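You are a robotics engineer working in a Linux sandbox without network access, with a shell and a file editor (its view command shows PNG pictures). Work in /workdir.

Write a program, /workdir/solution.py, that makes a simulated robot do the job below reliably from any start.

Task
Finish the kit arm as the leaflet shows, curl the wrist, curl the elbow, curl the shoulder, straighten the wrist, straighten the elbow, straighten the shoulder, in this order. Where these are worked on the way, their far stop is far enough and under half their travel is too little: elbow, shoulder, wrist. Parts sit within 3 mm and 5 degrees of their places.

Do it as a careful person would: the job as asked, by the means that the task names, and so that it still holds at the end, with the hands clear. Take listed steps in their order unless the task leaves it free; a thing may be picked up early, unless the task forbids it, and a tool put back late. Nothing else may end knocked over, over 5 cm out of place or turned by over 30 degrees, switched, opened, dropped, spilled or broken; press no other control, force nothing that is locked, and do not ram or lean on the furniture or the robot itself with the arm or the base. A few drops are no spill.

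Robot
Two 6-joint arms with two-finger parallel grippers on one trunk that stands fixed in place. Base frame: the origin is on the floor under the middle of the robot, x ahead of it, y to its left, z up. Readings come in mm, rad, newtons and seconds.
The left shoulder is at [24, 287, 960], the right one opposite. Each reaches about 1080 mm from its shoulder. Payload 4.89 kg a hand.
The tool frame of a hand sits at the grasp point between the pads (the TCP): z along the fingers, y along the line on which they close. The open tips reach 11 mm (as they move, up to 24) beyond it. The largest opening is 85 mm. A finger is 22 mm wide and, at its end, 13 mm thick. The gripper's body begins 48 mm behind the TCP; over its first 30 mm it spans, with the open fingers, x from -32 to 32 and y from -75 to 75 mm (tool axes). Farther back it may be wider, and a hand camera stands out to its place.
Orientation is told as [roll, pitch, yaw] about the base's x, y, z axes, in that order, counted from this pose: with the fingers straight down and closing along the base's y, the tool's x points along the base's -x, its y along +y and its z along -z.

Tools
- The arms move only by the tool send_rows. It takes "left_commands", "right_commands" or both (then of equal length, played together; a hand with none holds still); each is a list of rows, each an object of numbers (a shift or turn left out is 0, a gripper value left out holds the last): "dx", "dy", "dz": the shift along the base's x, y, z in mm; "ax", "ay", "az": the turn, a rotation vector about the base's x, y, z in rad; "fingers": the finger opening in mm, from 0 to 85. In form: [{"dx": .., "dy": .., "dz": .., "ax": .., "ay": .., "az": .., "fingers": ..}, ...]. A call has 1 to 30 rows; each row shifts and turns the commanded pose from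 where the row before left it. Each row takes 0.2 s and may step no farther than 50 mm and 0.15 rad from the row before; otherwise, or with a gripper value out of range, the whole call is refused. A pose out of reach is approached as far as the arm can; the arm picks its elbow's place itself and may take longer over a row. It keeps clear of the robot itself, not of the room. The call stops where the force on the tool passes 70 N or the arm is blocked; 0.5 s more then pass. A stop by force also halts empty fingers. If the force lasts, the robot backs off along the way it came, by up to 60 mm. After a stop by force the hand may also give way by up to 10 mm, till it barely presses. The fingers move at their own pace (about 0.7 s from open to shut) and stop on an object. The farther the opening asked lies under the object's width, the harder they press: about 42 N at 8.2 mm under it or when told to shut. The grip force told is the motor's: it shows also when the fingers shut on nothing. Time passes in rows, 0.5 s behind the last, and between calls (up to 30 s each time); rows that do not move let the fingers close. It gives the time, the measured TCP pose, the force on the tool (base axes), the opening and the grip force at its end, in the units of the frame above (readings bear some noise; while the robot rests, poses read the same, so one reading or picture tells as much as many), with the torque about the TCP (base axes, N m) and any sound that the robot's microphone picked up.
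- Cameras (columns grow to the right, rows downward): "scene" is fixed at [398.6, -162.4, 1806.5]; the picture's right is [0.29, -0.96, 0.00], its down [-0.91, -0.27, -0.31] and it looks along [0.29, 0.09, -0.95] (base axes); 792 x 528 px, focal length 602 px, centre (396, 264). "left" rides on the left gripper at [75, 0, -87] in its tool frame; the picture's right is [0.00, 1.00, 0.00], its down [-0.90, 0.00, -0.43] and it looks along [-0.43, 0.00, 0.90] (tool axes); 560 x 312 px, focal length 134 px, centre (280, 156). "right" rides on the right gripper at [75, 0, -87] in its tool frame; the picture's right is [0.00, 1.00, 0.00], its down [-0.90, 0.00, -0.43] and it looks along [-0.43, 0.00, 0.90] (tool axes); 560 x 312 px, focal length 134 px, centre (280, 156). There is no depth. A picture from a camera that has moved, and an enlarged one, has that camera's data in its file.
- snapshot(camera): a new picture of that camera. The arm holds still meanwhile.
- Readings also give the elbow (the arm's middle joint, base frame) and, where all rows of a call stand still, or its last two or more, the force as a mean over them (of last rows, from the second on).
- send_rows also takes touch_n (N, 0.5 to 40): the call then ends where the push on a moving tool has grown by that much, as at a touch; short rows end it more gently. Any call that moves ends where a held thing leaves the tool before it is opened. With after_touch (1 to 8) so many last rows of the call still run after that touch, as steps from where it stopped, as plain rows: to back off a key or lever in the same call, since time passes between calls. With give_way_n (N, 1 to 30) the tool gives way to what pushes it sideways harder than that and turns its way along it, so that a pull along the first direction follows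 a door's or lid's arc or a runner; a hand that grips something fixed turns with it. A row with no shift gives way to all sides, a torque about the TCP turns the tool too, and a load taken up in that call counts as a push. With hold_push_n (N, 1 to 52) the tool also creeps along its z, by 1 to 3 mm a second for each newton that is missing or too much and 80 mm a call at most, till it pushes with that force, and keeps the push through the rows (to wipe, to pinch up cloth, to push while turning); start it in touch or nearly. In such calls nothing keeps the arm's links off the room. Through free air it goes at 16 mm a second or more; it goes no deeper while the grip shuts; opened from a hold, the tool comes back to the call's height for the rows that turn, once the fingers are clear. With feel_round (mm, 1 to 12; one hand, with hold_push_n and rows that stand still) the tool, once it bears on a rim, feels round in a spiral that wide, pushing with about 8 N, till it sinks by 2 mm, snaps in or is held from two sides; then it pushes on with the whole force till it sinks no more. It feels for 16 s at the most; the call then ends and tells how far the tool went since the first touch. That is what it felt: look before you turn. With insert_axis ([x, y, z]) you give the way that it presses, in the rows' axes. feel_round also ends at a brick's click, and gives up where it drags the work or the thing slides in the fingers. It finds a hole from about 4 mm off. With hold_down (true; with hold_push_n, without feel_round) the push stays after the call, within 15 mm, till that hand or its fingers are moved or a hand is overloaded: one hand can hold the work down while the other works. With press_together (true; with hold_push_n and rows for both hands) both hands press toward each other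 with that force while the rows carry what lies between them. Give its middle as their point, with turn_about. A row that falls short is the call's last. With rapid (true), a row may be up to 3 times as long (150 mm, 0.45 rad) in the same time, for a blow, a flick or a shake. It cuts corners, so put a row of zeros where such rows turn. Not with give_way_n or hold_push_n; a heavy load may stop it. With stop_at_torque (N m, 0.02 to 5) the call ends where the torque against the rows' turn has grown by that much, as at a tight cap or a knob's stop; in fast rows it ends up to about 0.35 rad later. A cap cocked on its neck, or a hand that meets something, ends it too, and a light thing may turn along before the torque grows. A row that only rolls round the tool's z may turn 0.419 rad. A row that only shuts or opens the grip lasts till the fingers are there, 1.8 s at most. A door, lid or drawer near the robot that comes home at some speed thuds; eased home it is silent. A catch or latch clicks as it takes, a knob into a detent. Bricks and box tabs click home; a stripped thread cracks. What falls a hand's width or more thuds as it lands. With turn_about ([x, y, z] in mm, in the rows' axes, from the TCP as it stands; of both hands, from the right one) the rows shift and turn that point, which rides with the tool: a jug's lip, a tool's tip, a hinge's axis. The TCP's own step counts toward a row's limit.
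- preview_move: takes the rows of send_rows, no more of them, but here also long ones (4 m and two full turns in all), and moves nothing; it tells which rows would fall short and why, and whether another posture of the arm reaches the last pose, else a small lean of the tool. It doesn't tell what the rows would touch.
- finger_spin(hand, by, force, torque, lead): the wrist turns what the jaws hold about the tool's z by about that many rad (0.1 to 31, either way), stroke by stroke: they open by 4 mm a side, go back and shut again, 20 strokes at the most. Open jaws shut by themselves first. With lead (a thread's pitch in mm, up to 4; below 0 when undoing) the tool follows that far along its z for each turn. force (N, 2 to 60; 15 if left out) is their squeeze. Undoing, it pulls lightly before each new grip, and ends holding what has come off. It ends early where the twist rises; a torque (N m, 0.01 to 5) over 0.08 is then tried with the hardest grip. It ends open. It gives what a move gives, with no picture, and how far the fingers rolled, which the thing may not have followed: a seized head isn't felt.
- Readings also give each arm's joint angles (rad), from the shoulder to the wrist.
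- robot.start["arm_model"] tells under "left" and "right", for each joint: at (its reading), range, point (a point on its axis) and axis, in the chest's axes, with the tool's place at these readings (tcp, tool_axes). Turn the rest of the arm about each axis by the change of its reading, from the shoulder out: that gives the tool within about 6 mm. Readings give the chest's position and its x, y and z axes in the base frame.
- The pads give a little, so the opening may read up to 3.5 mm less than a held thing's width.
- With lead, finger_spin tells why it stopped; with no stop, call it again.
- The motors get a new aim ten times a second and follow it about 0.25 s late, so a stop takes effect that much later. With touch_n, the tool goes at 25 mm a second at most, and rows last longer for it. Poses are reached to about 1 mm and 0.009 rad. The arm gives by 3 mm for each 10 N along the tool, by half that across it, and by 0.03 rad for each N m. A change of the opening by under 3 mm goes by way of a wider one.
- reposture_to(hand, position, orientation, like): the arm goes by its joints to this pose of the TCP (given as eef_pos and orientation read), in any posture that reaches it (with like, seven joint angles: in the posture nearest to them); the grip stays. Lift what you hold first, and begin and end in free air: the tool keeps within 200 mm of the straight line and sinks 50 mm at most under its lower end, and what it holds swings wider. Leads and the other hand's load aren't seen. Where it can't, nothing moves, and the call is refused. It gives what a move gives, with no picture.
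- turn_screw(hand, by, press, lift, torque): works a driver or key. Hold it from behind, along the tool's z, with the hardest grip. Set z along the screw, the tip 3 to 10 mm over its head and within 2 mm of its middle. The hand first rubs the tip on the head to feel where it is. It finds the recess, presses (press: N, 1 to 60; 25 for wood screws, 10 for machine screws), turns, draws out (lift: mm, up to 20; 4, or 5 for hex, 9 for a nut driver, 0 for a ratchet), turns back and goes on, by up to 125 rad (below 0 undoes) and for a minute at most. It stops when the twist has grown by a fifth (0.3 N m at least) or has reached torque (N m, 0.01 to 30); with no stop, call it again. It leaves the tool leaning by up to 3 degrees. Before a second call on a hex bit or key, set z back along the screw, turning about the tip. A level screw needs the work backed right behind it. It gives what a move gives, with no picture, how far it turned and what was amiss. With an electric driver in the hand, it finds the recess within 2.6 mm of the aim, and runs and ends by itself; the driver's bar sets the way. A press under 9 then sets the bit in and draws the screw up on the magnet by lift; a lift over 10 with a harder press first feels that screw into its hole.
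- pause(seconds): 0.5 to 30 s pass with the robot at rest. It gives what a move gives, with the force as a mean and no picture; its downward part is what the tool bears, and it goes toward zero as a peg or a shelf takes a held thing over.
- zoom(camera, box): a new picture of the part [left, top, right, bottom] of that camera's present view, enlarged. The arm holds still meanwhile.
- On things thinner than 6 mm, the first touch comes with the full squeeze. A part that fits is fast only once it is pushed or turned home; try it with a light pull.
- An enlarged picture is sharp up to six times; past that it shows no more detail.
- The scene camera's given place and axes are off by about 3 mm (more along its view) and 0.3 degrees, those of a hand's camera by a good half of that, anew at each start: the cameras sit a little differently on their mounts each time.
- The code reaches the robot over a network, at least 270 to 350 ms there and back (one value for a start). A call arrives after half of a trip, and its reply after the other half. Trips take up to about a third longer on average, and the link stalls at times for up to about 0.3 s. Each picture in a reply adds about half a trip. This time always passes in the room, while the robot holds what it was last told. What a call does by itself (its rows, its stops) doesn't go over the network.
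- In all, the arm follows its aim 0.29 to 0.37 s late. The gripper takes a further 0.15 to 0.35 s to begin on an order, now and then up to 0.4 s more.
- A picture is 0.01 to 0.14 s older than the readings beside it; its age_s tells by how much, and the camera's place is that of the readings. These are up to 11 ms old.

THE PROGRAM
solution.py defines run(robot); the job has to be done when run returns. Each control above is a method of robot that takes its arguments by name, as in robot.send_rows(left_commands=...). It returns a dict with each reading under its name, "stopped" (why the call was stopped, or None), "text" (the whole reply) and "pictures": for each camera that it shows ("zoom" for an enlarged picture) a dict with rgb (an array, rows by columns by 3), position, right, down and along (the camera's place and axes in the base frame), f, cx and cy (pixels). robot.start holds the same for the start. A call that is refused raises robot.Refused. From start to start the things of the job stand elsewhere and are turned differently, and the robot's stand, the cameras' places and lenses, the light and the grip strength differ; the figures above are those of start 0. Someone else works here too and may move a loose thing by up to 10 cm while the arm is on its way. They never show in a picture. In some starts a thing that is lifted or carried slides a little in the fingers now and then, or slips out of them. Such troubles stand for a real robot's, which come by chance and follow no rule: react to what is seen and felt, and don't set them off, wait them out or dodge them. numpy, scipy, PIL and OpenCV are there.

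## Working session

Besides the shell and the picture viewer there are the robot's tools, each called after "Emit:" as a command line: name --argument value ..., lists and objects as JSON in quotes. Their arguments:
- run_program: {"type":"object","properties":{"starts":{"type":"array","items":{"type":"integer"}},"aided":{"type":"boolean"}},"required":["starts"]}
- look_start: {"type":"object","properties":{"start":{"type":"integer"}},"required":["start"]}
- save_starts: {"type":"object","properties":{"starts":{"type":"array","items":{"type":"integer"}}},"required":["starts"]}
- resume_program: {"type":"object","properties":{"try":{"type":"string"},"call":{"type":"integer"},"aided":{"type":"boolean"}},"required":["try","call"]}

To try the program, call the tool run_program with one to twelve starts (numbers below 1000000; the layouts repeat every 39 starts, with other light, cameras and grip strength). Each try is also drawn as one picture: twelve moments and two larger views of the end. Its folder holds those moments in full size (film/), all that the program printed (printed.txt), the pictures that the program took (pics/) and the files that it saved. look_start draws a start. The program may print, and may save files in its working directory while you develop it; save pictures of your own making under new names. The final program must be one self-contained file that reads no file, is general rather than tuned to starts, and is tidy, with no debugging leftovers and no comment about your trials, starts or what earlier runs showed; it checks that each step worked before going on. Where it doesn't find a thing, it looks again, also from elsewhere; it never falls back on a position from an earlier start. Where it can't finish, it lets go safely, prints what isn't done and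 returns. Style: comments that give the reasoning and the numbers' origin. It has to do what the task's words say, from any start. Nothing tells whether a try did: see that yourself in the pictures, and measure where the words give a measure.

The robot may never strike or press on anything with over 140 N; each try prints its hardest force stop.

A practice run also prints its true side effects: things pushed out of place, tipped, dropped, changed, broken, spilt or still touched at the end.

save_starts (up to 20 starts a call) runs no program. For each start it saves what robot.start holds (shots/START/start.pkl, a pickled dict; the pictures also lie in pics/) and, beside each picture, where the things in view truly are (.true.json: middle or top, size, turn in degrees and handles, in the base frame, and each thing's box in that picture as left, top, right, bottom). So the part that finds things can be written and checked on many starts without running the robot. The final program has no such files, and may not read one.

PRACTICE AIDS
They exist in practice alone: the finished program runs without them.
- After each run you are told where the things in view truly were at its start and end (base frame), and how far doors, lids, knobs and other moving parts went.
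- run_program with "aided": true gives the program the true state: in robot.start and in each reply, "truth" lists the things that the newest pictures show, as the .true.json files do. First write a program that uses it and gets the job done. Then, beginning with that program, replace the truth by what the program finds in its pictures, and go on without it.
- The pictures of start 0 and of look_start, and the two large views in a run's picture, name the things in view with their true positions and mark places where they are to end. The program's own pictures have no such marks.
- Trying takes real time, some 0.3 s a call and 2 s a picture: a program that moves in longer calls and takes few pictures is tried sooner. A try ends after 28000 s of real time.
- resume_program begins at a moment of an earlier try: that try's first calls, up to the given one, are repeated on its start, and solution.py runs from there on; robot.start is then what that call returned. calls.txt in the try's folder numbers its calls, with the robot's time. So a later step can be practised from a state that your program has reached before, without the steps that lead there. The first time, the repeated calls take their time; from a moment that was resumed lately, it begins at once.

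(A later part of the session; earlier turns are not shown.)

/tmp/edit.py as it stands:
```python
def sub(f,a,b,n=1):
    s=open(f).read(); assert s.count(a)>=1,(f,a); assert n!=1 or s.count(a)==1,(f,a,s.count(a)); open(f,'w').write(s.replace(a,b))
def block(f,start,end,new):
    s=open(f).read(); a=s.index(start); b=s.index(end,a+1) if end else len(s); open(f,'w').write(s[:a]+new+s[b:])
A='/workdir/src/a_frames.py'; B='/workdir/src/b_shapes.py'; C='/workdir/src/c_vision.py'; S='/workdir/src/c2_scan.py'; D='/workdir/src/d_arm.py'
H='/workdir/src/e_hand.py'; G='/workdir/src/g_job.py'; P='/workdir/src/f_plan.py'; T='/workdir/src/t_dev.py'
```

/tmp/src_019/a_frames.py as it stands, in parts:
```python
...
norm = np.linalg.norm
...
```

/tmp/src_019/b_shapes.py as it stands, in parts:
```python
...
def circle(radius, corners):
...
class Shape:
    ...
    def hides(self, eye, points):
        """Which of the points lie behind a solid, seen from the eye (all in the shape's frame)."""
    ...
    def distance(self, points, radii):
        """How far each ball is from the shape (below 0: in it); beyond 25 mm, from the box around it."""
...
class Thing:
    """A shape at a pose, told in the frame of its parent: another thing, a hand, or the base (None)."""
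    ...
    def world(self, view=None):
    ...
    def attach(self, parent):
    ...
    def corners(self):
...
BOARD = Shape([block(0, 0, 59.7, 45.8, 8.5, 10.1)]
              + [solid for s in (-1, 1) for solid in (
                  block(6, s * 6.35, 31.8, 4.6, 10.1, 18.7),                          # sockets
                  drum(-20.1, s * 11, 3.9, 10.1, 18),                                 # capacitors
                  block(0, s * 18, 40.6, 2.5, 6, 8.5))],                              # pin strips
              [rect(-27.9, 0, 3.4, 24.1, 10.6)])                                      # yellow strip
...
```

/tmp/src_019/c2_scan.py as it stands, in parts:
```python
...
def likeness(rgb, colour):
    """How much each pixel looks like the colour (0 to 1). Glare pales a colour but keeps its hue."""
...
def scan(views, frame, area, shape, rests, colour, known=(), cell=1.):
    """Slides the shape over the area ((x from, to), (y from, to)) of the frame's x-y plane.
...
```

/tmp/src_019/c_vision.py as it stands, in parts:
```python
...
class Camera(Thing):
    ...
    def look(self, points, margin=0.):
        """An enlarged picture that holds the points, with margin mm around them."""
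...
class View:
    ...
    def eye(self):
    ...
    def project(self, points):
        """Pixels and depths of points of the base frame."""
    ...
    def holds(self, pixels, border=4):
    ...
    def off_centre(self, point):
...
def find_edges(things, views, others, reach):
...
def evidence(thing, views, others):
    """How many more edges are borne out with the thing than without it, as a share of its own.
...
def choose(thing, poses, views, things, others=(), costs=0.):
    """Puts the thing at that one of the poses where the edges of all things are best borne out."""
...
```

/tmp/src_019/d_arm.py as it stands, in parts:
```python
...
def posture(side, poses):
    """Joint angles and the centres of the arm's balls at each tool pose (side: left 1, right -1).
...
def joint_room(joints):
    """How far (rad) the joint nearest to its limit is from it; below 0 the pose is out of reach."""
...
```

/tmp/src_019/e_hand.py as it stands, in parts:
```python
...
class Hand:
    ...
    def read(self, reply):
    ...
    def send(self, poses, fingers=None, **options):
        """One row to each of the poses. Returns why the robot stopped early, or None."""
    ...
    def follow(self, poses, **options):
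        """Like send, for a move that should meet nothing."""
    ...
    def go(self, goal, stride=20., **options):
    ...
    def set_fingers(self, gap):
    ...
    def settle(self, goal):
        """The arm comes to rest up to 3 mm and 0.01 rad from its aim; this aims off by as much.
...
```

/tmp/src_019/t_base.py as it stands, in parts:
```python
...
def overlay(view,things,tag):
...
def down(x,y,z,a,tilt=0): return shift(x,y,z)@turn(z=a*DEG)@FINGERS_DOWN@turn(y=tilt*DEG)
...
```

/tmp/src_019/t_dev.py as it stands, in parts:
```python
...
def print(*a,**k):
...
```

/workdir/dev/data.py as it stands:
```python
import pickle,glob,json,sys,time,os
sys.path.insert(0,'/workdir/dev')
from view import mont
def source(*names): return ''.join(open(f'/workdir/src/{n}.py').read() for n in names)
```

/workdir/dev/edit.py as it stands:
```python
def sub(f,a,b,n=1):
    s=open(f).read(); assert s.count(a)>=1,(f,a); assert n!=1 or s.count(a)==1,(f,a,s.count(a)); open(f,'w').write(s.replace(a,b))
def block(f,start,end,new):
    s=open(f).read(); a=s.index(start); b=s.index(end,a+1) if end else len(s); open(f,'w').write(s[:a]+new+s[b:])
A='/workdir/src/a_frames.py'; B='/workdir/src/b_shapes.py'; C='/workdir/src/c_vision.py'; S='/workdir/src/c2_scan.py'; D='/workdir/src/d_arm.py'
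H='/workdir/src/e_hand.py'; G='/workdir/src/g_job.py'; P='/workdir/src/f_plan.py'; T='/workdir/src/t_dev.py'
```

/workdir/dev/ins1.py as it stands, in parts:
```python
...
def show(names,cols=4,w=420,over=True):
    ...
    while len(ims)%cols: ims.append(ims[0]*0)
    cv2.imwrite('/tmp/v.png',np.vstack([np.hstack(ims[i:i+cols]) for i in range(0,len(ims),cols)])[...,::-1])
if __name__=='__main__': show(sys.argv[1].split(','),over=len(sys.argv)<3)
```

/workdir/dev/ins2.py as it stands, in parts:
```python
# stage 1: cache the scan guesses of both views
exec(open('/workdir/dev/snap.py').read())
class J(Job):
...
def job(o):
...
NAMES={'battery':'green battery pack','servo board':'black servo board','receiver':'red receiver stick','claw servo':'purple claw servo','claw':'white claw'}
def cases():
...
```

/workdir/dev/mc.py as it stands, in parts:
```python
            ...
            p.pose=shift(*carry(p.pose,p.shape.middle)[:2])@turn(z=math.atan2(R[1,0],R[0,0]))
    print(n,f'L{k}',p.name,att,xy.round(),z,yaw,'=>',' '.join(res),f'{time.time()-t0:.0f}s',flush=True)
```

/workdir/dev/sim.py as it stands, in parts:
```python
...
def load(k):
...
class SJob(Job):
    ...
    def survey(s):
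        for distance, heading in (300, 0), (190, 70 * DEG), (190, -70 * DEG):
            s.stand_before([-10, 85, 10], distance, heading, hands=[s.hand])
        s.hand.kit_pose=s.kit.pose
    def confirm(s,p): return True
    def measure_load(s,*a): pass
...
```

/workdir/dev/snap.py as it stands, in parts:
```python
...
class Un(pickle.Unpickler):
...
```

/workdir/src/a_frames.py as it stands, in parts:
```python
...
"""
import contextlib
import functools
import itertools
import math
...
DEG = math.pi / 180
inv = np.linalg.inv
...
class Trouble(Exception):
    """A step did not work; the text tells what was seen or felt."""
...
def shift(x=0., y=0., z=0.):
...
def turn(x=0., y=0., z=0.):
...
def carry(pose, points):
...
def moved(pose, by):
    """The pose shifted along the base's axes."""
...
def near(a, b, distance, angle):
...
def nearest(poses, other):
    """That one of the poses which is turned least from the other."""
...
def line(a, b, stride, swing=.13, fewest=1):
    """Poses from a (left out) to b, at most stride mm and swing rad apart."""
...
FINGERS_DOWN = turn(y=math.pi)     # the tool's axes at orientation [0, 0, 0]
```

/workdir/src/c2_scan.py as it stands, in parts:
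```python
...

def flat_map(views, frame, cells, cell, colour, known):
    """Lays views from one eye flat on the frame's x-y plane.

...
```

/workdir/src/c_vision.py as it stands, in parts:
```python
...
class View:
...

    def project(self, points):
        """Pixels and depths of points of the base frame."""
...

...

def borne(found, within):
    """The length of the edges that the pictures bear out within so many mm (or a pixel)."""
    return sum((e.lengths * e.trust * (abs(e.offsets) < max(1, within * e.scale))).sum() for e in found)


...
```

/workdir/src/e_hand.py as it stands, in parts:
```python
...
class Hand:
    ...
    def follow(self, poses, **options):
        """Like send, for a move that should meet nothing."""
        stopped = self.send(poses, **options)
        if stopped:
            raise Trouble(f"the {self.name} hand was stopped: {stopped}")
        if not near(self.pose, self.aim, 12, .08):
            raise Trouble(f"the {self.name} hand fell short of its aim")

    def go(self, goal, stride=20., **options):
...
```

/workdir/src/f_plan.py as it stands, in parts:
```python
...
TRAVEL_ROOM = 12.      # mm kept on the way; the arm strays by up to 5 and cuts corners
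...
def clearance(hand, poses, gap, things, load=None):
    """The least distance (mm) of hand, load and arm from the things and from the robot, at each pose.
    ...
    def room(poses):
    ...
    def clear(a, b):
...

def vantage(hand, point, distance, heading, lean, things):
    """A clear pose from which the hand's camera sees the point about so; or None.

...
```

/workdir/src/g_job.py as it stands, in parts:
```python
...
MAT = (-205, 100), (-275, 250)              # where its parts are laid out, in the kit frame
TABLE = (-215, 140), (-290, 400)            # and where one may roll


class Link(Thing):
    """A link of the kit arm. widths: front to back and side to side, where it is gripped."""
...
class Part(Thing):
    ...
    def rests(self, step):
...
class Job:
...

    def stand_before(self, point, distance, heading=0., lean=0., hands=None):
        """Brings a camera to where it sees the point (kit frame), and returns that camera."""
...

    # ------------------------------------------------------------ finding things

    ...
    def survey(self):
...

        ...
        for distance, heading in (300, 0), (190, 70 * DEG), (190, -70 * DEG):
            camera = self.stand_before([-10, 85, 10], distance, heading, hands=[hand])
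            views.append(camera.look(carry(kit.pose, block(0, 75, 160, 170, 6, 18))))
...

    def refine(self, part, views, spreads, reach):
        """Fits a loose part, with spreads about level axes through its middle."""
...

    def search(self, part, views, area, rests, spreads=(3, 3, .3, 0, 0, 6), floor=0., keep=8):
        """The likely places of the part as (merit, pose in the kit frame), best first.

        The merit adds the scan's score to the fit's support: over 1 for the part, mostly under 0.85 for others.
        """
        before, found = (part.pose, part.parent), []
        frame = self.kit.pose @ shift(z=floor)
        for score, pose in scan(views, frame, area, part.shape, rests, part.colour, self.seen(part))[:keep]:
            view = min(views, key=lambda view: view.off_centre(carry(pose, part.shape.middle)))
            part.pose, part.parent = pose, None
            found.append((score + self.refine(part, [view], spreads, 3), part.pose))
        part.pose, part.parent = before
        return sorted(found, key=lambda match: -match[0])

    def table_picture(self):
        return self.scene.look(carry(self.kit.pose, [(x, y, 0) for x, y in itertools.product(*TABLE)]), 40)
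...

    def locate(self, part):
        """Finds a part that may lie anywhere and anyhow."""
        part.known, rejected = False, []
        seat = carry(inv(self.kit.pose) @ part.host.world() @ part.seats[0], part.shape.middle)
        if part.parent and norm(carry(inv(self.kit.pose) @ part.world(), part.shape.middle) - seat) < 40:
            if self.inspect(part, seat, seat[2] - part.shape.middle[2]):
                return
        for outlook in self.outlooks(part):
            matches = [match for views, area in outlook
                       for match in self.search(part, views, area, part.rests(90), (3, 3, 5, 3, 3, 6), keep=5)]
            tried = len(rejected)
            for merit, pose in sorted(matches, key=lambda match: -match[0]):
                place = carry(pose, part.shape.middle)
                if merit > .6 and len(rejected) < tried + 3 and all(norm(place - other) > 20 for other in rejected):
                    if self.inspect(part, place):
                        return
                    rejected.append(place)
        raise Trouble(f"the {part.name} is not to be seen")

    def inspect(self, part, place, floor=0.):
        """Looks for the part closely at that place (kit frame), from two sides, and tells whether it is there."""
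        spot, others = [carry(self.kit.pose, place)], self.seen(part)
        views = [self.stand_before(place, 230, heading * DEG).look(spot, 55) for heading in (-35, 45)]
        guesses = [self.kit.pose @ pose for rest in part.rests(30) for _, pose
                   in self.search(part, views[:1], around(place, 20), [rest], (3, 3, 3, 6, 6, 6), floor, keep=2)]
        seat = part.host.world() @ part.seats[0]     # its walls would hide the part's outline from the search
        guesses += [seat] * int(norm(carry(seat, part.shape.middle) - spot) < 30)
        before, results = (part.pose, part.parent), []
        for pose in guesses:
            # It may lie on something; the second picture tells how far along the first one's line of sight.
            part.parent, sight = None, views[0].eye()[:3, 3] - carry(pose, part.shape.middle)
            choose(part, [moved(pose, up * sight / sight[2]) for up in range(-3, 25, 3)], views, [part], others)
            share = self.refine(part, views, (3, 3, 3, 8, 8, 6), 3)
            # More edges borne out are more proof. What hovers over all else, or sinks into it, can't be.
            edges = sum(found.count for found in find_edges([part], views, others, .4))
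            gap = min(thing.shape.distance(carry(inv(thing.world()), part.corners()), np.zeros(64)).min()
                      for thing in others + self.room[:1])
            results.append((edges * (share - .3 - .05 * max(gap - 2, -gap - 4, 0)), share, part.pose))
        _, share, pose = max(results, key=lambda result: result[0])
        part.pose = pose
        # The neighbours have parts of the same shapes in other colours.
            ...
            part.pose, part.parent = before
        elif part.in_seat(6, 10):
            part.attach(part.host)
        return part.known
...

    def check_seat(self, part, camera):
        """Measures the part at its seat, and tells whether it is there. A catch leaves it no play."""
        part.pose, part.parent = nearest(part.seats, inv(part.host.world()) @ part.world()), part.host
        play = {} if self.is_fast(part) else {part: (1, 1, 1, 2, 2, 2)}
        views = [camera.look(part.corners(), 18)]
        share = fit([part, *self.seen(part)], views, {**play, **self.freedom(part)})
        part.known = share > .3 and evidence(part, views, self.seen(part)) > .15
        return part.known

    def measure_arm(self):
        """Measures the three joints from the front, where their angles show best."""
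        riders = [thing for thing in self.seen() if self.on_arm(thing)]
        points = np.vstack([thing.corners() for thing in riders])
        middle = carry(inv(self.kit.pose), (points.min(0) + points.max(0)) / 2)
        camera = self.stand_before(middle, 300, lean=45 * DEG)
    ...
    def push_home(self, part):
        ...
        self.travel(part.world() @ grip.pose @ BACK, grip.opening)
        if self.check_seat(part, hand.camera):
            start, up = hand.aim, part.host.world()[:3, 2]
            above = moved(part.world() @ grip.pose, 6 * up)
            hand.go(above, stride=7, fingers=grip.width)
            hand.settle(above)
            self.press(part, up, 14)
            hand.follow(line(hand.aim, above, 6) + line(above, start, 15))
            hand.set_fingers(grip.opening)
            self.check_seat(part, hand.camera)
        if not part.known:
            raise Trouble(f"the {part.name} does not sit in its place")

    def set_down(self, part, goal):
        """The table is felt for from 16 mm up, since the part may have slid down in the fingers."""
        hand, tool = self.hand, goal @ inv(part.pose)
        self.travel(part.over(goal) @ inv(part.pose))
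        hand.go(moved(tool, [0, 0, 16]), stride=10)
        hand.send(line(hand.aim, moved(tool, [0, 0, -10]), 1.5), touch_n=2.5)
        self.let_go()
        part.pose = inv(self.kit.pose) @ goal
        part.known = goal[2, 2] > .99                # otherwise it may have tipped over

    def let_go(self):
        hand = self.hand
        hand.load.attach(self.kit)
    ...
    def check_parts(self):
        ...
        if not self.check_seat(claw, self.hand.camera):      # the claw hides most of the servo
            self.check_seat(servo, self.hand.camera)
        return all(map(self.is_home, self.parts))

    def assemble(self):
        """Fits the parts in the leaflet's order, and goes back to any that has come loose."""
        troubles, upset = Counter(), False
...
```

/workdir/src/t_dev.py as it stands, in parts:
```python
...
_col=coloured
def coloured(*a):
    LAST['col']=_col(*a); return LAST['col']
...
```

```bash
cd /workdir && cat > /tmp/e4.py <<'E'
import sys; sys.path.insert(0,'/workdir/dev')
from edit import *
sub(H,'''        stopped = self.send(poses, **options)
        if stopped:
            raise Trouble(f"the {self.name} hand was stopped: {stopped}")
        if not near(self.pose, self.aim, 12, .08):
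''','''        stopped = self.send(poses, **options)
        self.aim = self.pose            # long moves end a little off, and that would add up
        if stopped:
            raise Trouble(f"the {self.name} hand was stopped: {stopped}")
        if not near(self.pose, poses[-1], 12, .08):
''')
block(G,'    def check_seat(self','    def measure_arm','''    def check_seat(self, part, camera):
        """Measures the part at its seat, and tells whether it is there."""
        seat = nearest(part.seats, inv(part.host.world()) @ part.world())
        part.pose, part.parent = seat, part.host
        # A catch leaves it little play, but may take hold a mm early.
        play = (.3, .3, 1, .5, .5, .3) if self.is_fast(part) else (1, 1, 1, 2, 2, 2)
        views = [camera.look(part.corners(), 18)]
        share = fit([part, *self.seen(part)], views, {part: play, **self.freedom(part)})
        part.known = share > .3 and evidence(part, views, self.seen(part)) > .15
        if self.is_fast(part):
            part.pose = seat
        return part.known

''')
E
python /tmp/e4.py; cat > dev/cs1.py <<'E'
__name__='x'
exec(open('/workdir/dev/ins2.py').read())
import collections
class R: pass
res=collections.defaultdict(list)
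for f in sorted(glob.glob('/workdir/runs/01[89]_*/snap_*_check_seat.pkl')):
    o=Un(open(f,'rb')).load()
    if o[7][0].name in('battery','servo board'): continue
    o=load(f); j=job(o); part=o[7][0]; was=part.known; j.robot=R(); j.robot.catches=4
    for x,pose,parent in o[4]: x.pose,x.parent=pose,parent
    cam=R(); cam.look=lambda *a:o[0][-1]
    _fit=globals().setdefault('FIT',fit); got=[]
    def fit(*a,**k): got.append(_fit(*a,**k)); return got[-1]
    ok=j.check_seat(part,cam); res[part.name].append(got[0])
    if got[0]<.45 or ok!=was: print(f[14:-15],part.name,was,ok,round(got[0],2))
for k,v in res.items(): print(k,np.percentile(v,[0,5,10,50,100]).round(2))
E
export OMP_NUM_THREADS=1 OPENBLAS_NUM_THREADS=1; python dev/cs1.py; wc -l /tmp/i3?.txt
```

```text
019_start40/snap_132 receiver True True 0.31
019_start40/snap_146 receiver False False 0.17
019_start55/snap_340 receiver False True 0.76
019_start55/snap_352 receiver False True 0.77
019_start55/snap_476 receiver False True 0.8
receiver [0.17 0.73 0.74 0.81 0.92]
claw servo [0.63 0.63 0.65 0.73 0.8 ]
claw [0.5  0.56 0.59 0.66 0.78]
  50 /tmp/i30.txt
  50 /tmp/i31.txt
 100 total
```

```bash
cd /workdir && sed -i 's/part.known = share > .3 and evidence/part.known = share > .4 and evidence/' src/g_job.py && cat > dev/ins4.py <<'E'
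ARGS=__import__('sys').argv[1:]; __name__='x'
exec(open('/workdir/dev/ins2.py').read())
def dense(shape):
    g=np.array(list(itertools.product(*(np.linspace(a,b,math.ceil((b-a)/3)+1) for a,b in zip(shape.low,shape.high)))))
    pins=shape.bounds[:,0,2].min()>1
    keep=shape.distance(g,np.zeros(len(g)))<.5
    if pins:
        half=(20,18) if shape is BOARD else (15,6.4)
        keep|=(g[:,2]<1)&(abs(g[:,0])<=half[0])&(abs(g[:,1])<=half[1]+1)
    return np.vstack([g[keep],*shape.solids])
DN={}
D=[]
for f in sorted(glob.glob('/tmp/ins3/*.pkl')):
    r,res=Un(open(f,'rb')).load(); o=Un(open(r[0],'rb')).load(); j=job(o); part=o[7][0]; part.known=False; t=o[8].get(NAMES[part.name])
    others=j.seen(part)+j.room[:1]
    if part.name not in DN: DN[part.name]=dense(part.shape)
    for c in res:
        W=c['pose']; m=carry(W,part.shape.middle); c['err']=m-t['centre']; c['tilt']=math.degrees(math.acos(np.clip(W[2,2],-1,1)))
        y=math.degrees(math.atan2(W[1,0],W[0,0])); per=360 if part.name=='servo board' else 180
        c['yaw']=(y-t['yaw']+per/2)%per-per/2 if abs(W[2,0])<.7 else 0
        c['good']=norm(c['err'][:2])<4 and abs(c['err'][2])<5 and abs(c['tilt']-t['tilt'])<9 and abs((c['yaw']+90)%180-90)<8
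        P=carry(W,DN[part.name]); d=np.min([x.shape.distance(carry(inv(x.world()),P),np.zeros(len(P))) for x in others],0)
        c['gap']=d.min(); dirs=np.array(circle(1,16))
        c['lean']=[max(0,((P[d<d.min()+tol,:2]-m[:2])@dirs.T).min(0).max()) for tol in (2,3,4)]
    D.append((r[0][14:-12],part.name,r[3],t['tilt'],res))
pickle.dump(D,open('/tmp/ins4.pkl','wb'))
E
cat > dev/ins5.py <<'E'
import pickle,sys,numpy as np
D=pickle.load(open('/tmp/ins4.pkl','rb'))
def L(c): return sum(f[0] for f in c['f'])
def show(c): return f"[{'OK ' if c['good'] else 'BAD'} v{c['vi']}r{c['ri']} sh {c['share']:.2f} L{L(c):.0f} p{sum(f[2] for f in c['f'])/(L(c)+10):.2f} col {min(f[3] for f in c['f']):.2f} gap {c['gap']:.1f} ln {c['lean'][1]:.0f} t{c['tilt']:.0f} e{np.round(c['err']).astype(int)}]"
def rule(c): return L(c)*(c['share']-.3-.05*max(c['gap']-2,-c['gap']-3,0))
if __name__=='__main__':
  for name,part,d,tilt,res in D:
    b=max(res,key=rule); good=[c for c in res if c['good']]; g=max(good,key=rule) if good else None
    if d<40 and (not b['good'] or b['share']<.5): print(name[2:].replace('start','').replace('snap_',''),part[-5:],d,tilt,show(b),show(g) if g and g is not b else '' if g else 'NO GOOD')
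  print(sum(d<40 for _,_,d,_,_ in D),len(D))
E
export OMP_NUM_THREADS=1 OPENBLAS_NUM_THREADS=1; python dev/ins4.py && python dev/ins5.py
```

```text
7_15/1086 claw 33 90 [BAD v0r6 sh 0.24 L851 p0.29 col 0.45 gap -0.4 ln 14 t158 e[-4  0 22]] NO GOOD
9_41/274 claw 39 0 [BAD v1r1 sh 0.42 L562 p0.43 col 0.76 gap 0.7 ln 1 t167 e[-32 -44  -5]] NO GOOD
9_48/171 board 1 0 [OK  v0r0 sh 0.50 L1239 p0.70 col 0.88 gap -1.5 ln 0 t1 e[ 0  0 -1]] 
9_48/222 board 1 0 [OK  v1r0 sh 0.47 L1305 p0.71 col 0.98 gap -0.9 ln 0 t1 e[0 1 0]] 
9_48/396 board 2 0 [OK  v1r0 sh 0.45 L1344 p0.73 col 1.00 gap 0.0 ln 0 t0 e[0 0 0]] 
9_48/452 board 28 0 [OK  v1r7 sh 0.44 L1292 p0.67 col 0.99 gap -0.5 ln 0 t1 e[-1  0  0]] 
9_48/472 board 2 0 [OK  v0r0 sh 0.43 L1341 p0.72 col 0.99 gap 0.1 ln 0 t0 e[0 1 0]] 
9_48/528 board 25 0 [OK  v1r0 sh 0.45 L1338 p0.69 col 0.99 gap 0.0 ln 0 t0 e[-1  0  0]] 
9_48/532 board 22 0 [OK  v0r0 sh 0.44 L1363 p0.71 col 0.98 gap 0.6 ln 0 t0 e[0 0 1]] 
9_48/649 board 22 0 [OK  v0r0 sh 0.41 L1379 p0.68 col 0.99 gap 0.4 ln 0 t1 e[0 0 1]] 
9_55/348 eiver 1 0 [BAD v0r-1 sh 0.66 L927 p0.78 col 0.52 gap -1.4 ln 0 t12 e[-1 -1  3]] NO GOOD
9_55/360 eiver 1 0 [BAD v0r-1 sh 0.69 L927 p0.80 col 0.53 gap -1.3 ln 0 t12 e[-2  0  3]] NO GOOD
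76 103
```

```bash
cd /workdir && cat > dev/ins6.py <<'E'
ARGS=__import__('sys').argv[1:]; __name__='x'
exec(open('/workdir/dev/ins2.py').read()); exec(open('/workdir/dev/ins5.py').read())
ims=[]
for n in ARGS[0].split(','):
    name,part,d,tilt,res=next(x for x in D if x[0].replace('start','').replace('snap_','').endswith(n))
    o=load(f'/workdir/runs/{name}_inspect.pkl'); j=job(o); p=o[7][0]; b=max(res,key=rule); p.pose,p.parent,p.known=b['pose'],None,False
    for v,e in zip(o[0],b['eyes']):
        v.camera=Thing(None,e); im=overlay(v,[p]+j.seen(p),'',1120); c=(v.project(carry(p.world(),p.shape.middle))[0]*1120/v.rgb.shape[1]).astype(int).clip([210,150],[910,im.shape[0]-150])
        ims.append(im[c[1]-150:c[1]+150,c[0]-210:c[0]+210])
while len(ims)%4: ims.append(ims[0]*0)
cv2.imwrite('/tmp/v.png',np.vstack([np.hstack(ims[i:i+4]) for i in range(0,len(ims),4)])[...,::-1])
E
python dev/ins6.py 9_55/348,9_55/360,7_15/1086,9_41/274
```

```text
(no output)
```

View /tmp/v.png

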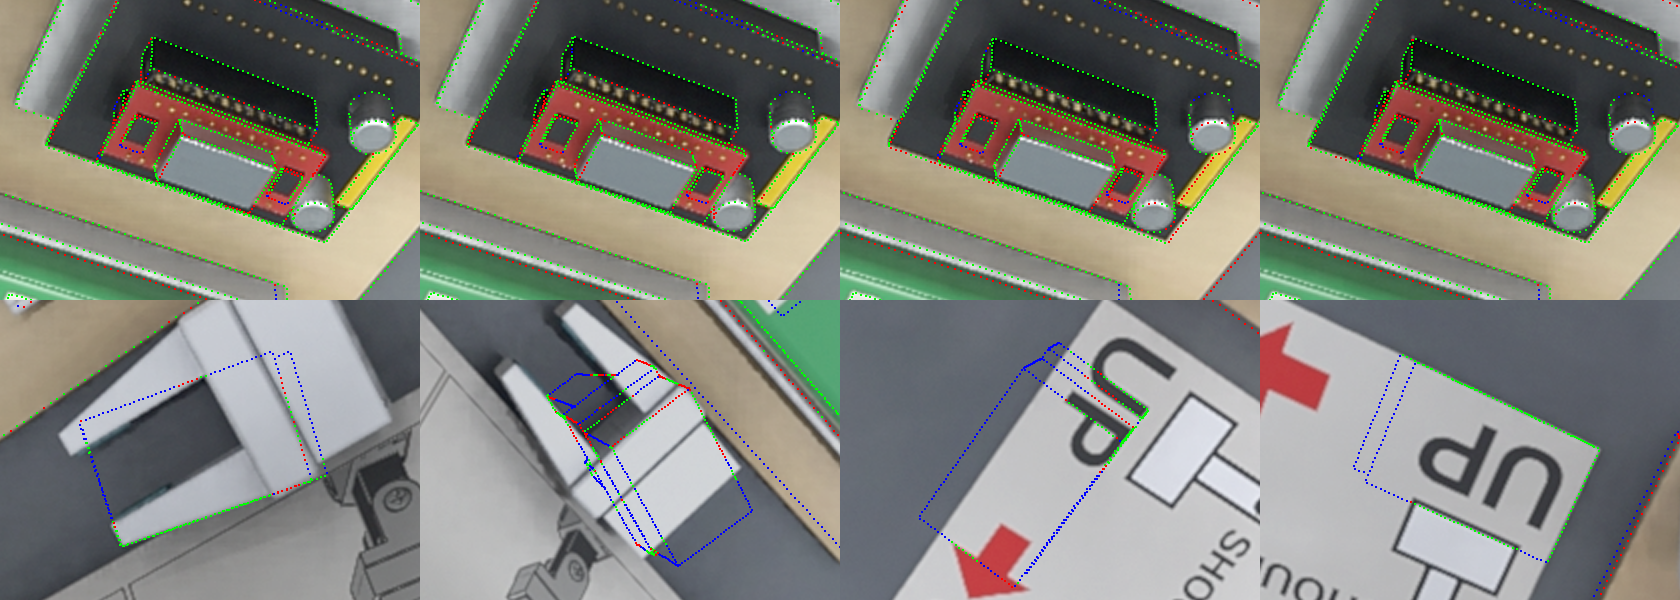

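```bash
cd /workdir && sleep 420; wc -l /tmp/i3?.txt; pgrep -f ins3.py
```

```text
  69 /tmp/i30.txt
  69 /tmp/i31.txt
 138 total
```

```bash
cd /workdir && export OMP_NUM_THREADS=1 OPENBLAS_NUM_THREADS=1; python dev/ins4.py && cat > dev/ins7.py <<'E'
__name__='x'
exec(open('/workdir/dev/ins5.py').read())
import collections
def p(c): return sum(f[2] for f in c['f'])/(L(c)+10)
def rule(c): return L(c)*(p(c)-.4-.05*max(c['gap']-2,-c['gap']-3,0))
S=collections.defaultdict(list)
for name,part,d,tilt,res in D:
    b=max(res,key=rule); S[part,b['good']].append((p(b),b['share'],min(f[3] for f in b['f']),rule(b),b['lean'][1],abs(b['gap'])))
    if not b['good'] and (p(b)>.5 or d<30): print(name[2:].replace('start','').replace('snap_',''),part[-5:],d,tilt,show(b))
for k,v in sorted(S.items()):
    v=np.array(v); print(k,len(v),*(f"{n} {np.percentile(v[:,i],[0,50,100]).round(2)}" for i,n in enumerate(['p','sh','col','rule','lean','gap'])))
for lim in [lambda c:c['n']==0,lambda c:c['vi']==0,lambda c:c['vi']==0 and c['n']==0]:
    print(sum(max(filter(lim,res),key=rule)['good'] for *_,res in D),end=' ')
for top in 4,8,12,48:
    print('top',top,sum(max(sorted(res,key=lambda c:-c['score']-c['s1']-9*(c['ri']<0))[:top],key=rule)['good'] for *_,res in D),end=' ')
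E
python dev/ins7.py
```

```text
7_0/449 board 201 0 [BAD v1r1 sh 0.52 L244 p0.84 col 0.03 gap -8.4 ln 0 t170 e[177 -85   2]]
7_10/153 servo 803 90 [BAD v0r5 sh 0.68 L136 p0.77 col 0.03 gap -3.2 ln 0 t117 e[-119  277  749]]
7_10/610 servo 773 90 [BAD v0r9 sh 0.66 L549 p0.87 col 0.00 gap -3.1 ln 0 t90 e[-208   20  744]]
7_15/1036 claw 236 90 [BAD v0r1 sh 0.48 L518 p0.50 col 0.43 gap 2.3 ln 0 t168 e[-160 -180   16]]
9_40/257 eiver 331 0 [BAD v0r11 sh 0.56 L406 p0.65 col 0.39 gap 2.5 ln 1 t145 e[-250 -216  -17]]
9_41/316 claw 200 0 [BAD v0r11 sh 0.51 L734 p0.53 col 0.54 gap -1.6 ln 1 t154 e[-134 -147   -6]]
9_45/212 eiver 128 0 [BAD v0r1 sh 0.70 L434 p0.73 col 0.00 gap -5.7 ln 0 t177 e[  11 -124   -6]]
9_50/278 servo 75 90 [BAD v0r8 sh 0.42 L481 p0.51 col 0.00 gap 1.8 ln 7 t67 e[24 65 18]]
9_55/348 eiver 1 0 [BAD v0r-1 sh 0.66 L927 p0.78 col 0.52 gap -1.4 ln 0 t12 e[-1 -1  3]]
9_55/360 eiver 1 0 [BAD v0r-1 sh 0.69 L927 p0.80 col 0.53 gap -1.3 ln 0 t12 e[-2  0  3]]
('battery', np.False_) 7 p [0.22 0.44 0.49] sh [0.2  0.34 0.46] col [0.   0.   0.57] rule [-66.21  11.31  27.09] lean [ 0.    0.   17.15] gap [0.61 1.98 3.22]
('battery', True) 14 p [0.85 0.93 0.97] sh [0.52 0.76 0.87] col [0.75 0.75 1.  ] rule [222.11 335.4  406.7 ] lean [0. 0. 0.] gap [0.02 0.44 1.48]
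('claw', np.False_) 24 p [0.   0.28 0.53] sh [0.   0.26 0.51] col [0.   0.81 1.  ] rule [-663.85  -81.49   94.88] lean [ 0.    1.76 14.25] gap [ 0.06  2.04 28.53]
('claw', True) 10 p [0.69 0.79 0.87] sh [0.56 0.69 0.77] col [0.67 0.76 0.93] rule [166.74 561.23 712.39] lean [ 0.    0.   16.49] gap [0.21 1.45 6.52]
('claw servo', np.False_) 4 p [0.48 0.64 0.87] sh [0.42 0.55 0.68] col [0.   0.   0.03] rule [ 11.31  50.14 256.33] lean [0.   0.   6.73] gap [1.79 3.17 4.07]
('claw servo', True) 5 p [0.66 0.89 0.91] sh [0.54 0.73 0.83] col [0.5  0.55 0.82] rule [ 99.67 266.69 287.99] lean [0. 0. 0.] gap [0.2  0.34 4.66]
('receiver', np.False_) 14 p [0.   0.45 0.8 ] sh [0.   0.36 0.7 ] col [0.   0.21 0.91] rule [-173.71  -21.7   373.97] lean [0.   0.42 5.72] gap [0.01 1.95 7.59]
('receiver', True) 17 p [0.87 0.91 0.94] sh [0.62 0.75 0.82] col [0.24 0.3  0.97] rule [177.33 419.13 498.74] lean [0. 0. 0.] gap [0.05 1.04 2.19]
('servo board', np.False_) 17 p [0.07 0.24 0.84] sh [0.06 0.21 0.52] col [0.03 0.47 0.97] rule [-346.36 -175.42   78.12] lean [ 0.    4.31 21.22] gap [0.12 2.31 8.39]
('servo board', True) 26 p [0.67 0.78 0.87] sh [0.41 0.54 0.67] col [0.88 0.98 1.  ] rule [343.52 446.7  637.42] lean [0. 0. 0.] gap [0.04 0.59 2.97]
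72 70 67 top 4 53 top 8 68 top 12 71 top 48 72 
```

```bash
cd /workdir && cat > /tmp/e5.py <<'E'
import sys; sys.path.insert(0,'/workdir/dev')
from edit import *
sub(A,'import contextlib\n','import contextlib\nimport copy\n')
sub(C,'''    def project(self, points):''','''    def loosened(self):
        """The same picture with a camera of its own, which a fit may move without moving the real one."""
        view = copy.copy(self)
        view.camera = Thing(None, self.eye())
        return view

    def project(self, points):''')
sub(C,'''def borne(found, within):
    """The length of the edges that the pictures bear out within so many mm (or a pixel)."""
    return sum((e.lengths * e.trust * (abs(e.offsets) < max(1, within * e.scale))).sum() for e in found)
''','''def borne(found, within, faint_too=False):
    """The length of the edges that the pictures bear out within so many mm (or a pixel)."""
    return sum((e.lengths * (e.trust > .2 if faint_too else e.trust) * (abs(e.offsets) < max(1, within * e.scale))).sum()
               for e in found)
''')
s=open(C).read()
open(C,'w').write(s.rstrip('\n')+'''


def fit_loose(shape, pose, views, spreads, others, cameras=()):
    """Fits a loose shape, with spreads about level axes through its middle. Returns its support and the thing."""
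    pivot = Thing(None, shift(*carry(pose, shape.middle)))
    thing = Thing(shape, inv(pivot.pose) @ pose, pivot)
    # From one posture of the arm to the next, its readings err by about 1 mm.
    return fit([thing], views, {pivot: spreads, **dict.fromkeys(cameras, (.7, .7, 0, 0, 0, 0))}, others, 3), thing

''')
block(S,'def coloured(','def flat_map','''def coloured(thing, colour, view, others):
    """How much the picture shows the colour on the thing's first solid, its body (0 to 1)."""
    grid = np.array(list(itertools.product((-1, -.75, -.45, -.15, .15, .45, .75, 1), repeat=3)))
    low, high = thing.shape.bounds[0]
    points = carry(thing.world(), (low + high + grid[(abs(grid) == 1).sum(1) == 1] * (high - low)) / 2)
    for other in [thing, *others]:
        back = inv(other.world())
        points = points[~other.shape.hides(carry(back, view.eye()[:3, 3]), carry(back, points))]
    pixels = view.project(points)[0]
    columns, rows = pixels[view.holds(pixels)].astype(int).T
    return likeness(view.rgb[rows, columns], colour).sum() / (len(rows) + 3)


''')
block(P,'def vantage(',None,'''def vantage(hand, point, distance, heading, lean, things, away):
    """A clear pose from which the hand's camera sees the point about so, as (cost, pose); or None.

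    heading is the way the camera faces; with no lean the fingers point straight down. The point
    lies 17 degrees off the tool's axis, where the open fingers hide nothing of what is around it.
    The camera has to get at least away mm from where it is.
    """
    sight = hand.camera.pose[:3, 3] + distance * np.array([-math.sin(17 * DEG), 0, math.cos(17 * DEG)])
    changes = np.array(list(itertools.product(np.arange(-9, 9) * 20 * DEG, np.arange(-2, 4) * 12 * DEG, (0, 70, 140))))
    poses = np.array([shift(*point) @ turn(z=heading + more) @ turn(y=-lean - tilt) @ FINGERS_DOWN @ shift(*-sight)
                      @ shift(z=-back) for more, tilt, back in changes])
    usable = clearance(hand, poses, 85, things) > TRAVEL_ROOM + 3
    usable &= joint_room(posture(hand.side, poses)[0]) > .05
    usable &= norm((poses @ hand.camera.pose - hand.camera.world())[:, :3, 3], axis=1) >= away
    return min(zip(abs(changes[usable]) @ [1, 2, 1 / 90], poses[usable]), key=lambda option: option[0], default=None)
''')
block(G,'    def stand_before(','    # ------------------------------------------------------------ finding','''    def stand_before(self, point, distance, heading=0., lean=0., same_hand=False, away=0.):
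        """Brings a camera to where it sees the point (kit frame), and returns that camera."""
        heading += math.atan2(self.kit.pose[1, 0], self.kit.pose[0, 0])
        options = []
        for extra, hand in [(0, self.hand)] if same_hand else self.choices():
            if found := vantage(hand, carry(self.kit.pose, point), distance, heading, lean, self.obstacles(), away):
                options.append((found[0] + 2.5 * extra, hand, found[1]))
        if not options:
            raise Trouble("no camera can be brought there")
        _, hand, pose = min(options, key=lambda option: option[0])
        if not same_hand:
            self.use(hand)
        self.travel(pose, 85)
        return hand.camera

''')
sub(G,'distance, heading, hands=[hand])','distance, heading, same_hand=True)')
block(G,'    def refine(self','    def table_picture','''    def search(self, part, views, area, rests, spreads=(3, 3, .3, 0, 0, 6), floor=0., keep=8):
        """The likely places of the part as (merit, pose in the kit frame), best first.

        The merit adds the scan's score to the fit's support: over 1 for the part, mostly under 0.85 for others.
        """
        frame, others, found = self.kit.pose @ shift(z=floor), self.seen(part), []
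        for score, pose in scan(views, frame, area, part.shape, rests, part.colour, others)[:keep]:
            view = min(views, key=lambda view: view.off_centre(carry(pose, part.shape.middle)))
            share, match = fit_loose(part.shape, pose, [view], spreads, others)
            found.append((score + share, inv(self.kit.pose) @ match.world()))
        return sorted(found, key=lambda match: -match[0])

''')
block(G,'    def locate(self','    def confirm','''    def locate(self, part):
        """Finds a part that may lie anywhere and anyhow."""
        part.known, rejected = False, []
        seat = carry(inv(self.kit.pose) @ part.host.world() @ part.seats[0], part.shape.middle)
        if part.parent and norm(carry(inv(self.kit.pose) @ part.world(), part.shape.middle) - seat) < 40:
            if self.check_seat(part, self.stand_before(seat, 230)) or self.inspect(part, seat, seat[2] - part.shape.middle[2]):
                return
        for outlook in self.outlooks(part):
            matches = [match for views, area in outlook
                       for match in self.search(part, views, area, part.rests(90), (3, 3, 5, 3, 3, 6), keep=5)]
            tried = len(rejected)
            for merit, pose in sorted(matches, key=lambda match: -match[0]):
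                place = carry(pose, part.shape.middle)
                if merit > .6 and len(rejected) < tried + 3 and all(norm(place - other) > 20 for other in rejected):
                    if self.inspect(part, place):
                        return
                    rejected.append(place)
        raise Trouble(f"the {part.name} is not to be seen")

    def inspect(self, part, place, floor=0.):
        """Looks for the part closely at that place (kit frame), from two sides, and tells whether it is there."""
        views = [self.stand_before(place, 230, heading * DEG, same_hand=away > 0, away=away)
                 .look([carry(self.kit.pose, place)], 55) for heading, away in ((-35, 0), (45, 70))]
        guesses = [(*match, first, second) for first, second in (views, views[::-1]) for rest in part.rests(30)
                   for match in self.search(part, [first], around(place, 20), [rest], (3, 3, 3, 6, 6, 6), floor, keep=2)]
        guesses = sorted(guesses, key=lambda guess: -guess[0])[:16]
        _, part.known, pose = max((self.weigh(part, *guess[1:]) for guess in guesses), key=lambda result: result[0])
        if part.known:
            part.pose, part.parent = pose, None
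            part.attach(part.host if part.in_seat(7, 12) else self.kit)
        return part.known

    def weigh(self, part, guess, first, second):
        """Fits a guess from one picture to two. Returns its weight, whether that is proof enough, and the pose."""
        views, others, match = [first, second.loosened()], self.seen(part), Thing(part.shape, self.kit.pose @ guess)
        # It may lie on something; the second picture tells how far along the first one's line of sight.
        sight = first.eye()[:3, 3] - carry(match.pose, part.shape.middle)
        choose(match, [moved(match.pose, up * sight / sight[2]) for up in range(-3, 25, 3)], views, [match], others)
        _, match = fit_loose(part.shape, match.pose, views, (3, 3, 3, 8, 8, 6), others, [views[1].camera])
        found = find_edges([match], views, others, .4)
        length = sum(edges.lengths.sum() for edges in found) + 10
        share = borne(found, .3, faint_too=True) / length          # the black board hardly shows on a grey mat
        # More edges borne out are more proof. What hovers over all else, or sinks into it, can't be.
        gap = min(thing.shape.distance(carry(inv(thing.world()), match.corners()), np.zeros(64)).min()
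                  for thing in others + self.room[:1])
        weight = length * (share - .4 - .04 * max(gap - 2, -gap - 4, 0))
        # The neighbours have parts of the same shapes in other colours, and the sheet has red arrows.
        colour = max(coloured(match, part.colour, view, others) for view in views)
        return weight, share > .58 and colour > .5, match.world()

''')
sub(G,'''        if self.check_seat(part, hand.camera):
            start, up = hand.aim, part.host.world()[:3, 2]
            above = moved(part.world() @ grip.pose, 6 * up)
            hand.go(above, stride=7, fingers=grip.width)
            hand.settle(above)
            self.press(part, up, 14)
            hand.follow(line(hand.aim, above, 6) + line(above, start, 15))
            hand.set_fingers(grip.opening)
            self.check_seat(part, hand.camera)
        if not part.known:
''','''        before, start, up = (part.pose, part.parent, True), hand.aim, part.host.world()[:3, 2]
        if not self.check_seat(part, hand.camera):   # it lies beside its seat, and has to be picked up
            part.pose, part.parent, part.known = before
            return
        above = moved(part.world() @ grip.pose, 6 * up)
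        hand.go(above, stride=7, fingers=grip.width)
        hand.settle(above)
        self.press(part, up, 14)
        hand.follow(line(hand.aim, above, 6) + line(above, start, 15))
        hand.set_fingers(grip.opening)
        if not self.check_seat(part, hand.camera):
''')
sub(G,'        if part.in_seat(6, 10):\n            self.push_home','        if part.in_seat(7, 12):\n            self.push_home')
E
python /tmp/e5.py; sed -i 's/distance, heading, hands=\[s.hand\])/distance, heading, same_hand=True)/' dev/sim.py
cat > dev/ins8.py <<'E'
ARGS=__import__('sys').argv[1:]; __name__='x'
exec(open('/workdir/dev/ins2.py').read())
class R: pass
_b,_c=borne,coloured; W=[]
def borne(f,w,faint_too=False):
    r=_b(f,w,faint_too)
    if faint_too: W.append([r/(sum(e.lengths.sum() for e in f)+10)])
    return r
def coloured(*a): W[-1].append(_c(*a)); return W[-1][-1]
_w=J.weigh
def weigh(s,*a):
    r=_w(s,*a); W[-1]=(r[0],W[-1][0],max(W[-1][1:]),r[2]); return r
J.weigh=weigh
for r in cases()[int(ARGS[0])::2]:
    o=load(r[0]); j=job(o); part=o[7][0]; part.known=False; t=o[8].get(NAMES[part.name]); it=iter(o[0]); cam=R(); cam.look=lambda *a:next(it)
    j.stand_before=lambda *a,**k:cam; W.clear(); t0=time.time()
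    ok=j.inspect(*o[7]); w,p,col,T=max(W,key=lambda x:x[0]); err=carry(T,part.shape.middle)-t['centre']; tilt=math.degrees(math.acos(np.clip(T[2,2],-1,1)))
    good=norm(err[:2])<4 and abs(err[2])<5 and abs(tilt-t['tilt'])<9
    print(r[0][16:-12].replace('start','').replace('snap_',''),part.name[-5:].strip(),r[3],'good' if good else 'bad',ok,f'{w:.0f} {p:.2f} {col:.2f} {tilt:.0f}/{t["tilt"]}',err.round().astype(int),f'{time.time()-t0:.0f}s',flush=True)
E
export OMP_NUM_THREADS=1 OPENBLAS_NUM_THREADS=1; nohup python dev/ins8.py 0 > /tmp/i80.txt 2>&1 & 
cd /workdir; export OMP_NUM_THREADS=1 OPENBLAS_NUM_THREADS=1; nohup python dev/ins8.py 1 > /tmp/i81.txt 2>&1 &
sleep 90; cat /tmp/i80.txt /tmp/i81.txt | tail
```

```text
7_10/086 eiver 9 good True 409 0.91 0.98 1/0 [ 0  0 -1] 9s
7_10/172 servo 758 bad False 27 0.45 0.00 110/90 [-68  79 749] 8s
7_10/198 servo 893 bad False 295 0.90 0.00 0/90 [-54 483 751] 8s
7_11/165 claw 164 bad False -277 0.22 0.67 29/0 [  -7 -143    0] 22s
7_0/449 board 201 bad True 57 0.84 0.91 170/0 [177 -85   2] 15s
7_0/507 board 3 good True 640 0.86 0.92 1/0 [1 0 1] 16s
7_10/153 servo 803 bad False 55 0.77 0.05 117/90 [-119  277  749] 8s
7_10/176 servo 809 bad False 9 0.75 0.00 142/90 [-37 274 747] 8s
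7_10/610 servo 773 bad False 264 0.87 0.00 90/90 [-208   20  744] 10s
7_11/169 claw 146 bad False -137 0.26 0.86 152/0 [   8 -132    6] 23s
```

```bash
cd /workdir && cat > /tmp/e6.py <<'E'
import sys; sys.path.insert(0,'/workdir/dev')
from edit import *
block(G,'    def set_down(self','    def let_go','''    def set_down(self, part, goal):
        """The table is felt for from 16 mm up, since the part may have slid down in the fingers."""
        hand, tool = self.hand, goal @ inv(part.pose)
        self.travel(part.over(goal) @ inv(part.pose))
        hand.go(moved(tool, [0, 0, 16]), stride=10)
        hand.send(line(hand.aim, moved(tool, [0, 0, -4]), 1.5), touch_n=2.5)
        self.let_go()
        part.pose = inv(self.kit.pose) @ goal
        part.pose[2, 3] = 0
        part.known = goal[2, 2] > .99                # otherwise it may have tipped over

''')
sub(G,'''            self.check_seat(servo, self.hand.camera)
        return all''','''            self.check_seat(servo, self.hand.camera)
        for part in self.parts:
            if not part.known:                       # one picture may mislead
                self.locate(part)
        return all''')
E
python /tmp/e6.py; sleep 560; wc -l /tmp/i8?.txt
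```

```text
  55 /tmp/i80.txt
  55 /tmp/i81.txt
 110 total
```

```bash
sleep 570; wc -l /tmp/i8?.txt
```

```text
  100 /tmp/i80.txt
  100 /tmp/i81.txt
  200 total
```

```bash
cd /workdir && cat /tmp/i8?.txt | awk '{print $4,$5}' | sort | uniq -c; cat /tmp/i8?.txt | awk '($4=="bad" && ($5=="True" || ($6>60 && $8>.3) || $3<35)) || ($4=="good" && ($5=="False" || $6<200 || $8<.65))'
```

```text
    126 bad False
      5 bad True
      3 good False
     66 good True
7_15/190 ttery 1 bad True 184 0.79 0.63 143/0 [4 0 4] 10s
8_12/044 ttery 1 good True 234 0.73 0.54 7/0 [2 1 0] 8s
9_41/249 claw 4 good False 589 0.77 0.43 0/0 [ 1 -1 -2] 19s
9_45/159 eiver 8 good True 185 0.87 0.84 179/180 [ 0  0 -1] 7s
9_55/348 eiver 1 bad False 162 0.57 0.66 34/0 [-5  3  9] 7s
7_0/449 board 201 bad True 57 0.84 0.91 170/0 [177 -85   2] 15s
7_11/182 claw 3 good False 505 0.78 0.24 0/0 [-2  0 -3] 21s
7_15/1086 claw 33 bad False -156 0.29 0.70 158/90 [-4  0 22] 18s
7_15/168 claw 5 good False 717 0.87 0.47 0/0 [ 1 -1 -2] 23s
7_4/156 servo 7 good True 133 0.66 0.81 5/0 [ 3 -1 -4] 7s
8_12/040 ttery 1 bad True 145 0.78 0.57 144/0 [4 1 2] 9s
9_40/074 board 98 bad False 79 0.48 0.32 174/0 [ 79 -36  13] 13s
9_41/316 claw 200 bad False 68 0.50 0.79 168/0 [-130 -143   -4] 21s
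9_45/179 eiver 8 good True 182 0.87 0.86 179/180 [0 0 0] 7s
9_50/111 ttery 3 good True 405 0.96 0.51 7/7 [ 0  0 -1] 8s
9_52/066 ttery 36 bad True 138 0.71 0.61 167/180 [-2  1  5] 9s
9_55/068 ttery 4 good True 386 0.93 0.56 2/0 [ 0 -1 -1] 8s
9_55/360 eiver 1 bad True 151 0.77 0.73 153/0 [-6 -9  3] 8s
```

```bash
cd /workdir && cat /tmp/i8?.txt | awk '$4=="bad" && $6>40 {print $1,$2,$6,$7,$8,$9}' | tr '\n' ';'; echo; cat /tmp/i8?.txt | awk '$4=="good" {if(!($2 in m)||$8<m[$2])m[$2]=$8; if(!($2 in w)||$6<w[$2])w[$2]=$6} END{for(k in m)print k,m[k],w[k]}'; grep 9_40/257 /tmp/i8?.txt
cat > /tmp/e7.py <<'E'
import sys; sys.path.insert(0,'/workdir/dev')
from edit import *
block(G,'    def inspect(self','    def confirm','''    def inspect(self, part, place, floor=0.):
        """Looks for the part closely at that place (kit frame), from two sides, and tells whether it is there."""
        def guesses(rests, spreads, most):
            found = [(*match, first, second) for first, second in (views, views[::-1]) for rest in rests
                     for match in self.search(part, [first], around(place, 20), [rest], spreads, floor, keep=2)]
            return [guess[1:] for guess in sorted(found, key=lambda guess: -guess[0])[:most]]

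        views = [self.stand_before(place, 230, heading * DEG, same_hand=away > 0, away=away)
                 .look([carry(self.kit.pose, place)], 55) for heading, away in ((-35, 0), (45, 70))]
        level, askew = guesses(part.rests(90), LEVEL, 6), guesses(part.rests(30), ASKEW, 14)
        seat = inv(self.kit.pose) @ part.host.world() @ part.seats[0]
        if norm(carry(seat, part.shape.middle) - place) < 30:        # its walls hide the part's outline from the search
            level.append((seat, *views))
        results = [self.weigh(part, *guess, LEVEL) for guess in level] + [self.weigh(part, *guess, ASKEW) for guess in askew]
        _, part.known, pose = max(results, key=lambda result: result[0])
        if part.known:
            part.pose, part.parent = pose, None
            part.attach(part.host if part.in_seat(7, 12) else self.kit)
        return part.known

    def weigh(self, part, guess, first, second, spreads):
        """Fits a guess from one picture to two. Returns its weight, whether that is proof enough, and the pose."""
        views, others, match = [first, second.loosened()], self.seen(part), Thing(part.shape, self.kit.pose @ guess)
        # It may lie on the plate or on something else; the second picture tells how far along the first one's sight.
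        sight = first.eye()[:3, 3] - carry(match.pose, part.shape.middle)
        heights = (0, 6.5) if spreads is LEVEL else range(-3, 25, 3)
        choose(match, [moved(match.pose, up * sight / sight[2]) for up in heights], views, [match], others)
        _, match = fit_loose(part.shape, match.pose, views, spreads, others, [views[1].camera])
        found = find_edges([match], views, others, .4)
        length = sum(edges.lengths.sum() for edges in found) + 10
        share = borne(found, .3, faint_too=True) / length          # the black board hardly shows on a grey mat
        # More edges borne out are more proof; chance bears out some 0.4 of them. Most parts lie level,
        # and what hovers over all else, or sinks into it, can't be.
        gap = min(thing.shape.distance(carry(inv(thing.world()), match.corners()), np.zeros(64)).min()
                  for thing in others + self.room[:1])
        weight = length * (share - .4 + .08 * (spreads is LEVEL) - .04 * max(gap - 2, -gap - 4, 0))
        # The neighbours have parts of the same shapes in other colours.
        colour = max(coloured(match, part.colour, view, others) for view in views)
        return weight, weight > 2.5 * norm(part.shape.size) and colour > .2, match.world()

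''')
sub(G,'spreads=(3, 3, .3, 0, 0, 6), floor=0., keep=8','spreads=LEVEL, floor=0., keep=8')
sub(G,'''# and where one may roll
''','''# and where one may roll
LEVEL = 3, 3, .3, 0, 0, 6                   # spreads for fitting a part that lies flat
ASKEW = 3, 3, 3, 8, 8, 6                    # and for one that may lean on something
''')
E
python /tmp/e7.py; sed -i 's/for r in cases()\[int(ARGS\[0\])::2\]:/SEL={l.split()[0] for f in ("\/tmp\/i80_a.txt","\/tmp\/i81_a.txt") for l in open(f) if int(l.split()[5])>0}\nfor r in [r for r in cases() if r[0][16:-12].replace("start","").replace("snap_","") in SEL][int(ARGS[0])::2]:/' dev/ins8.py; cp /tmp/i80.txt /tmp/i80_a.txt; cp /tmp/i81.txt /tmp/i81_a.txt; cat /tmp/i8?_a.txt | awk '$6>0' | wc -l
export OMP_NUM_THREADS=1 OPENBLAS_NUM_THREADS=1; nohup python dev/ins8.py 0 > /tmp/i80.txt 2>&1 & 
cd /workdir; export OMP_NUM_THREADS=1 OPENBLAS_NUM_THREADS=1; nohup python dev/ins8.py 1 > /tmp/i81.txt 2>&1 &
sleep 500; wc -l /tmp/i8?.txt
```

```text
7_10/198 servo 295 0.90 0.00 0/90;7_15/096 eiver 43 0.53 0.00 85/0;7_15/1036 claw 55 0.50 0.85 168/90;7_15/190 ttery 184 0.79 0.63 143/0;9_40/257 eiver 103 0.65 0.23 145/0;9_45/212 eiver 111 0.73 0.00 177/0;9_50/102 ttery 42 0.49 0.00 115/7;9_53/194 servo 309 0.93 0.00 1/90;9_55/348 eiver 162 0.57 0.66 34/0;7_0/449 board 57 0.84 0.91 170/0;7_10/153 servo 55 0.77 0.05 117/90;7_10/610 servo 264 0.87 0.00 90/90;8_12/040 ttery 145 0.78 0.57 144/0;9_40/074 board 79 0.48 0.32 174/0;9_40/227 eiver 146 0.79 0.02 178/0;9_40/302 eiver 70 0.59 0.13 146/0;9_41/316 claw 68 0.50 0.79 168/0;9_45/216 eiver 96 0.61 0.00 152/0;9_48/098 ttery 96 0.62 0.00 160/0;9_50/097 ttery 69 0.55 0.00 150/7;9_50/274 servo 322 0.94 0.00 2/90;9_50/282 servo 101 0.62 0.00 144/90;9_52/066 ttery 138 0.71 0.61 167/180;9_55/360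 eiver 151 0.77 0.73 153/0;
servo 0.75 133
board 0.69 346
ttery 0.51 227
eiver 0.84 182
claw 0.24 228
/tmp/i80.txt:9_40/257 eiver 331 bad False 103 0.65 0.23 145/0 [-250 -216  -17] 7s
112
  40 /tmp/i80.txt
  35 /tmp/i81.txt
  75 total
```

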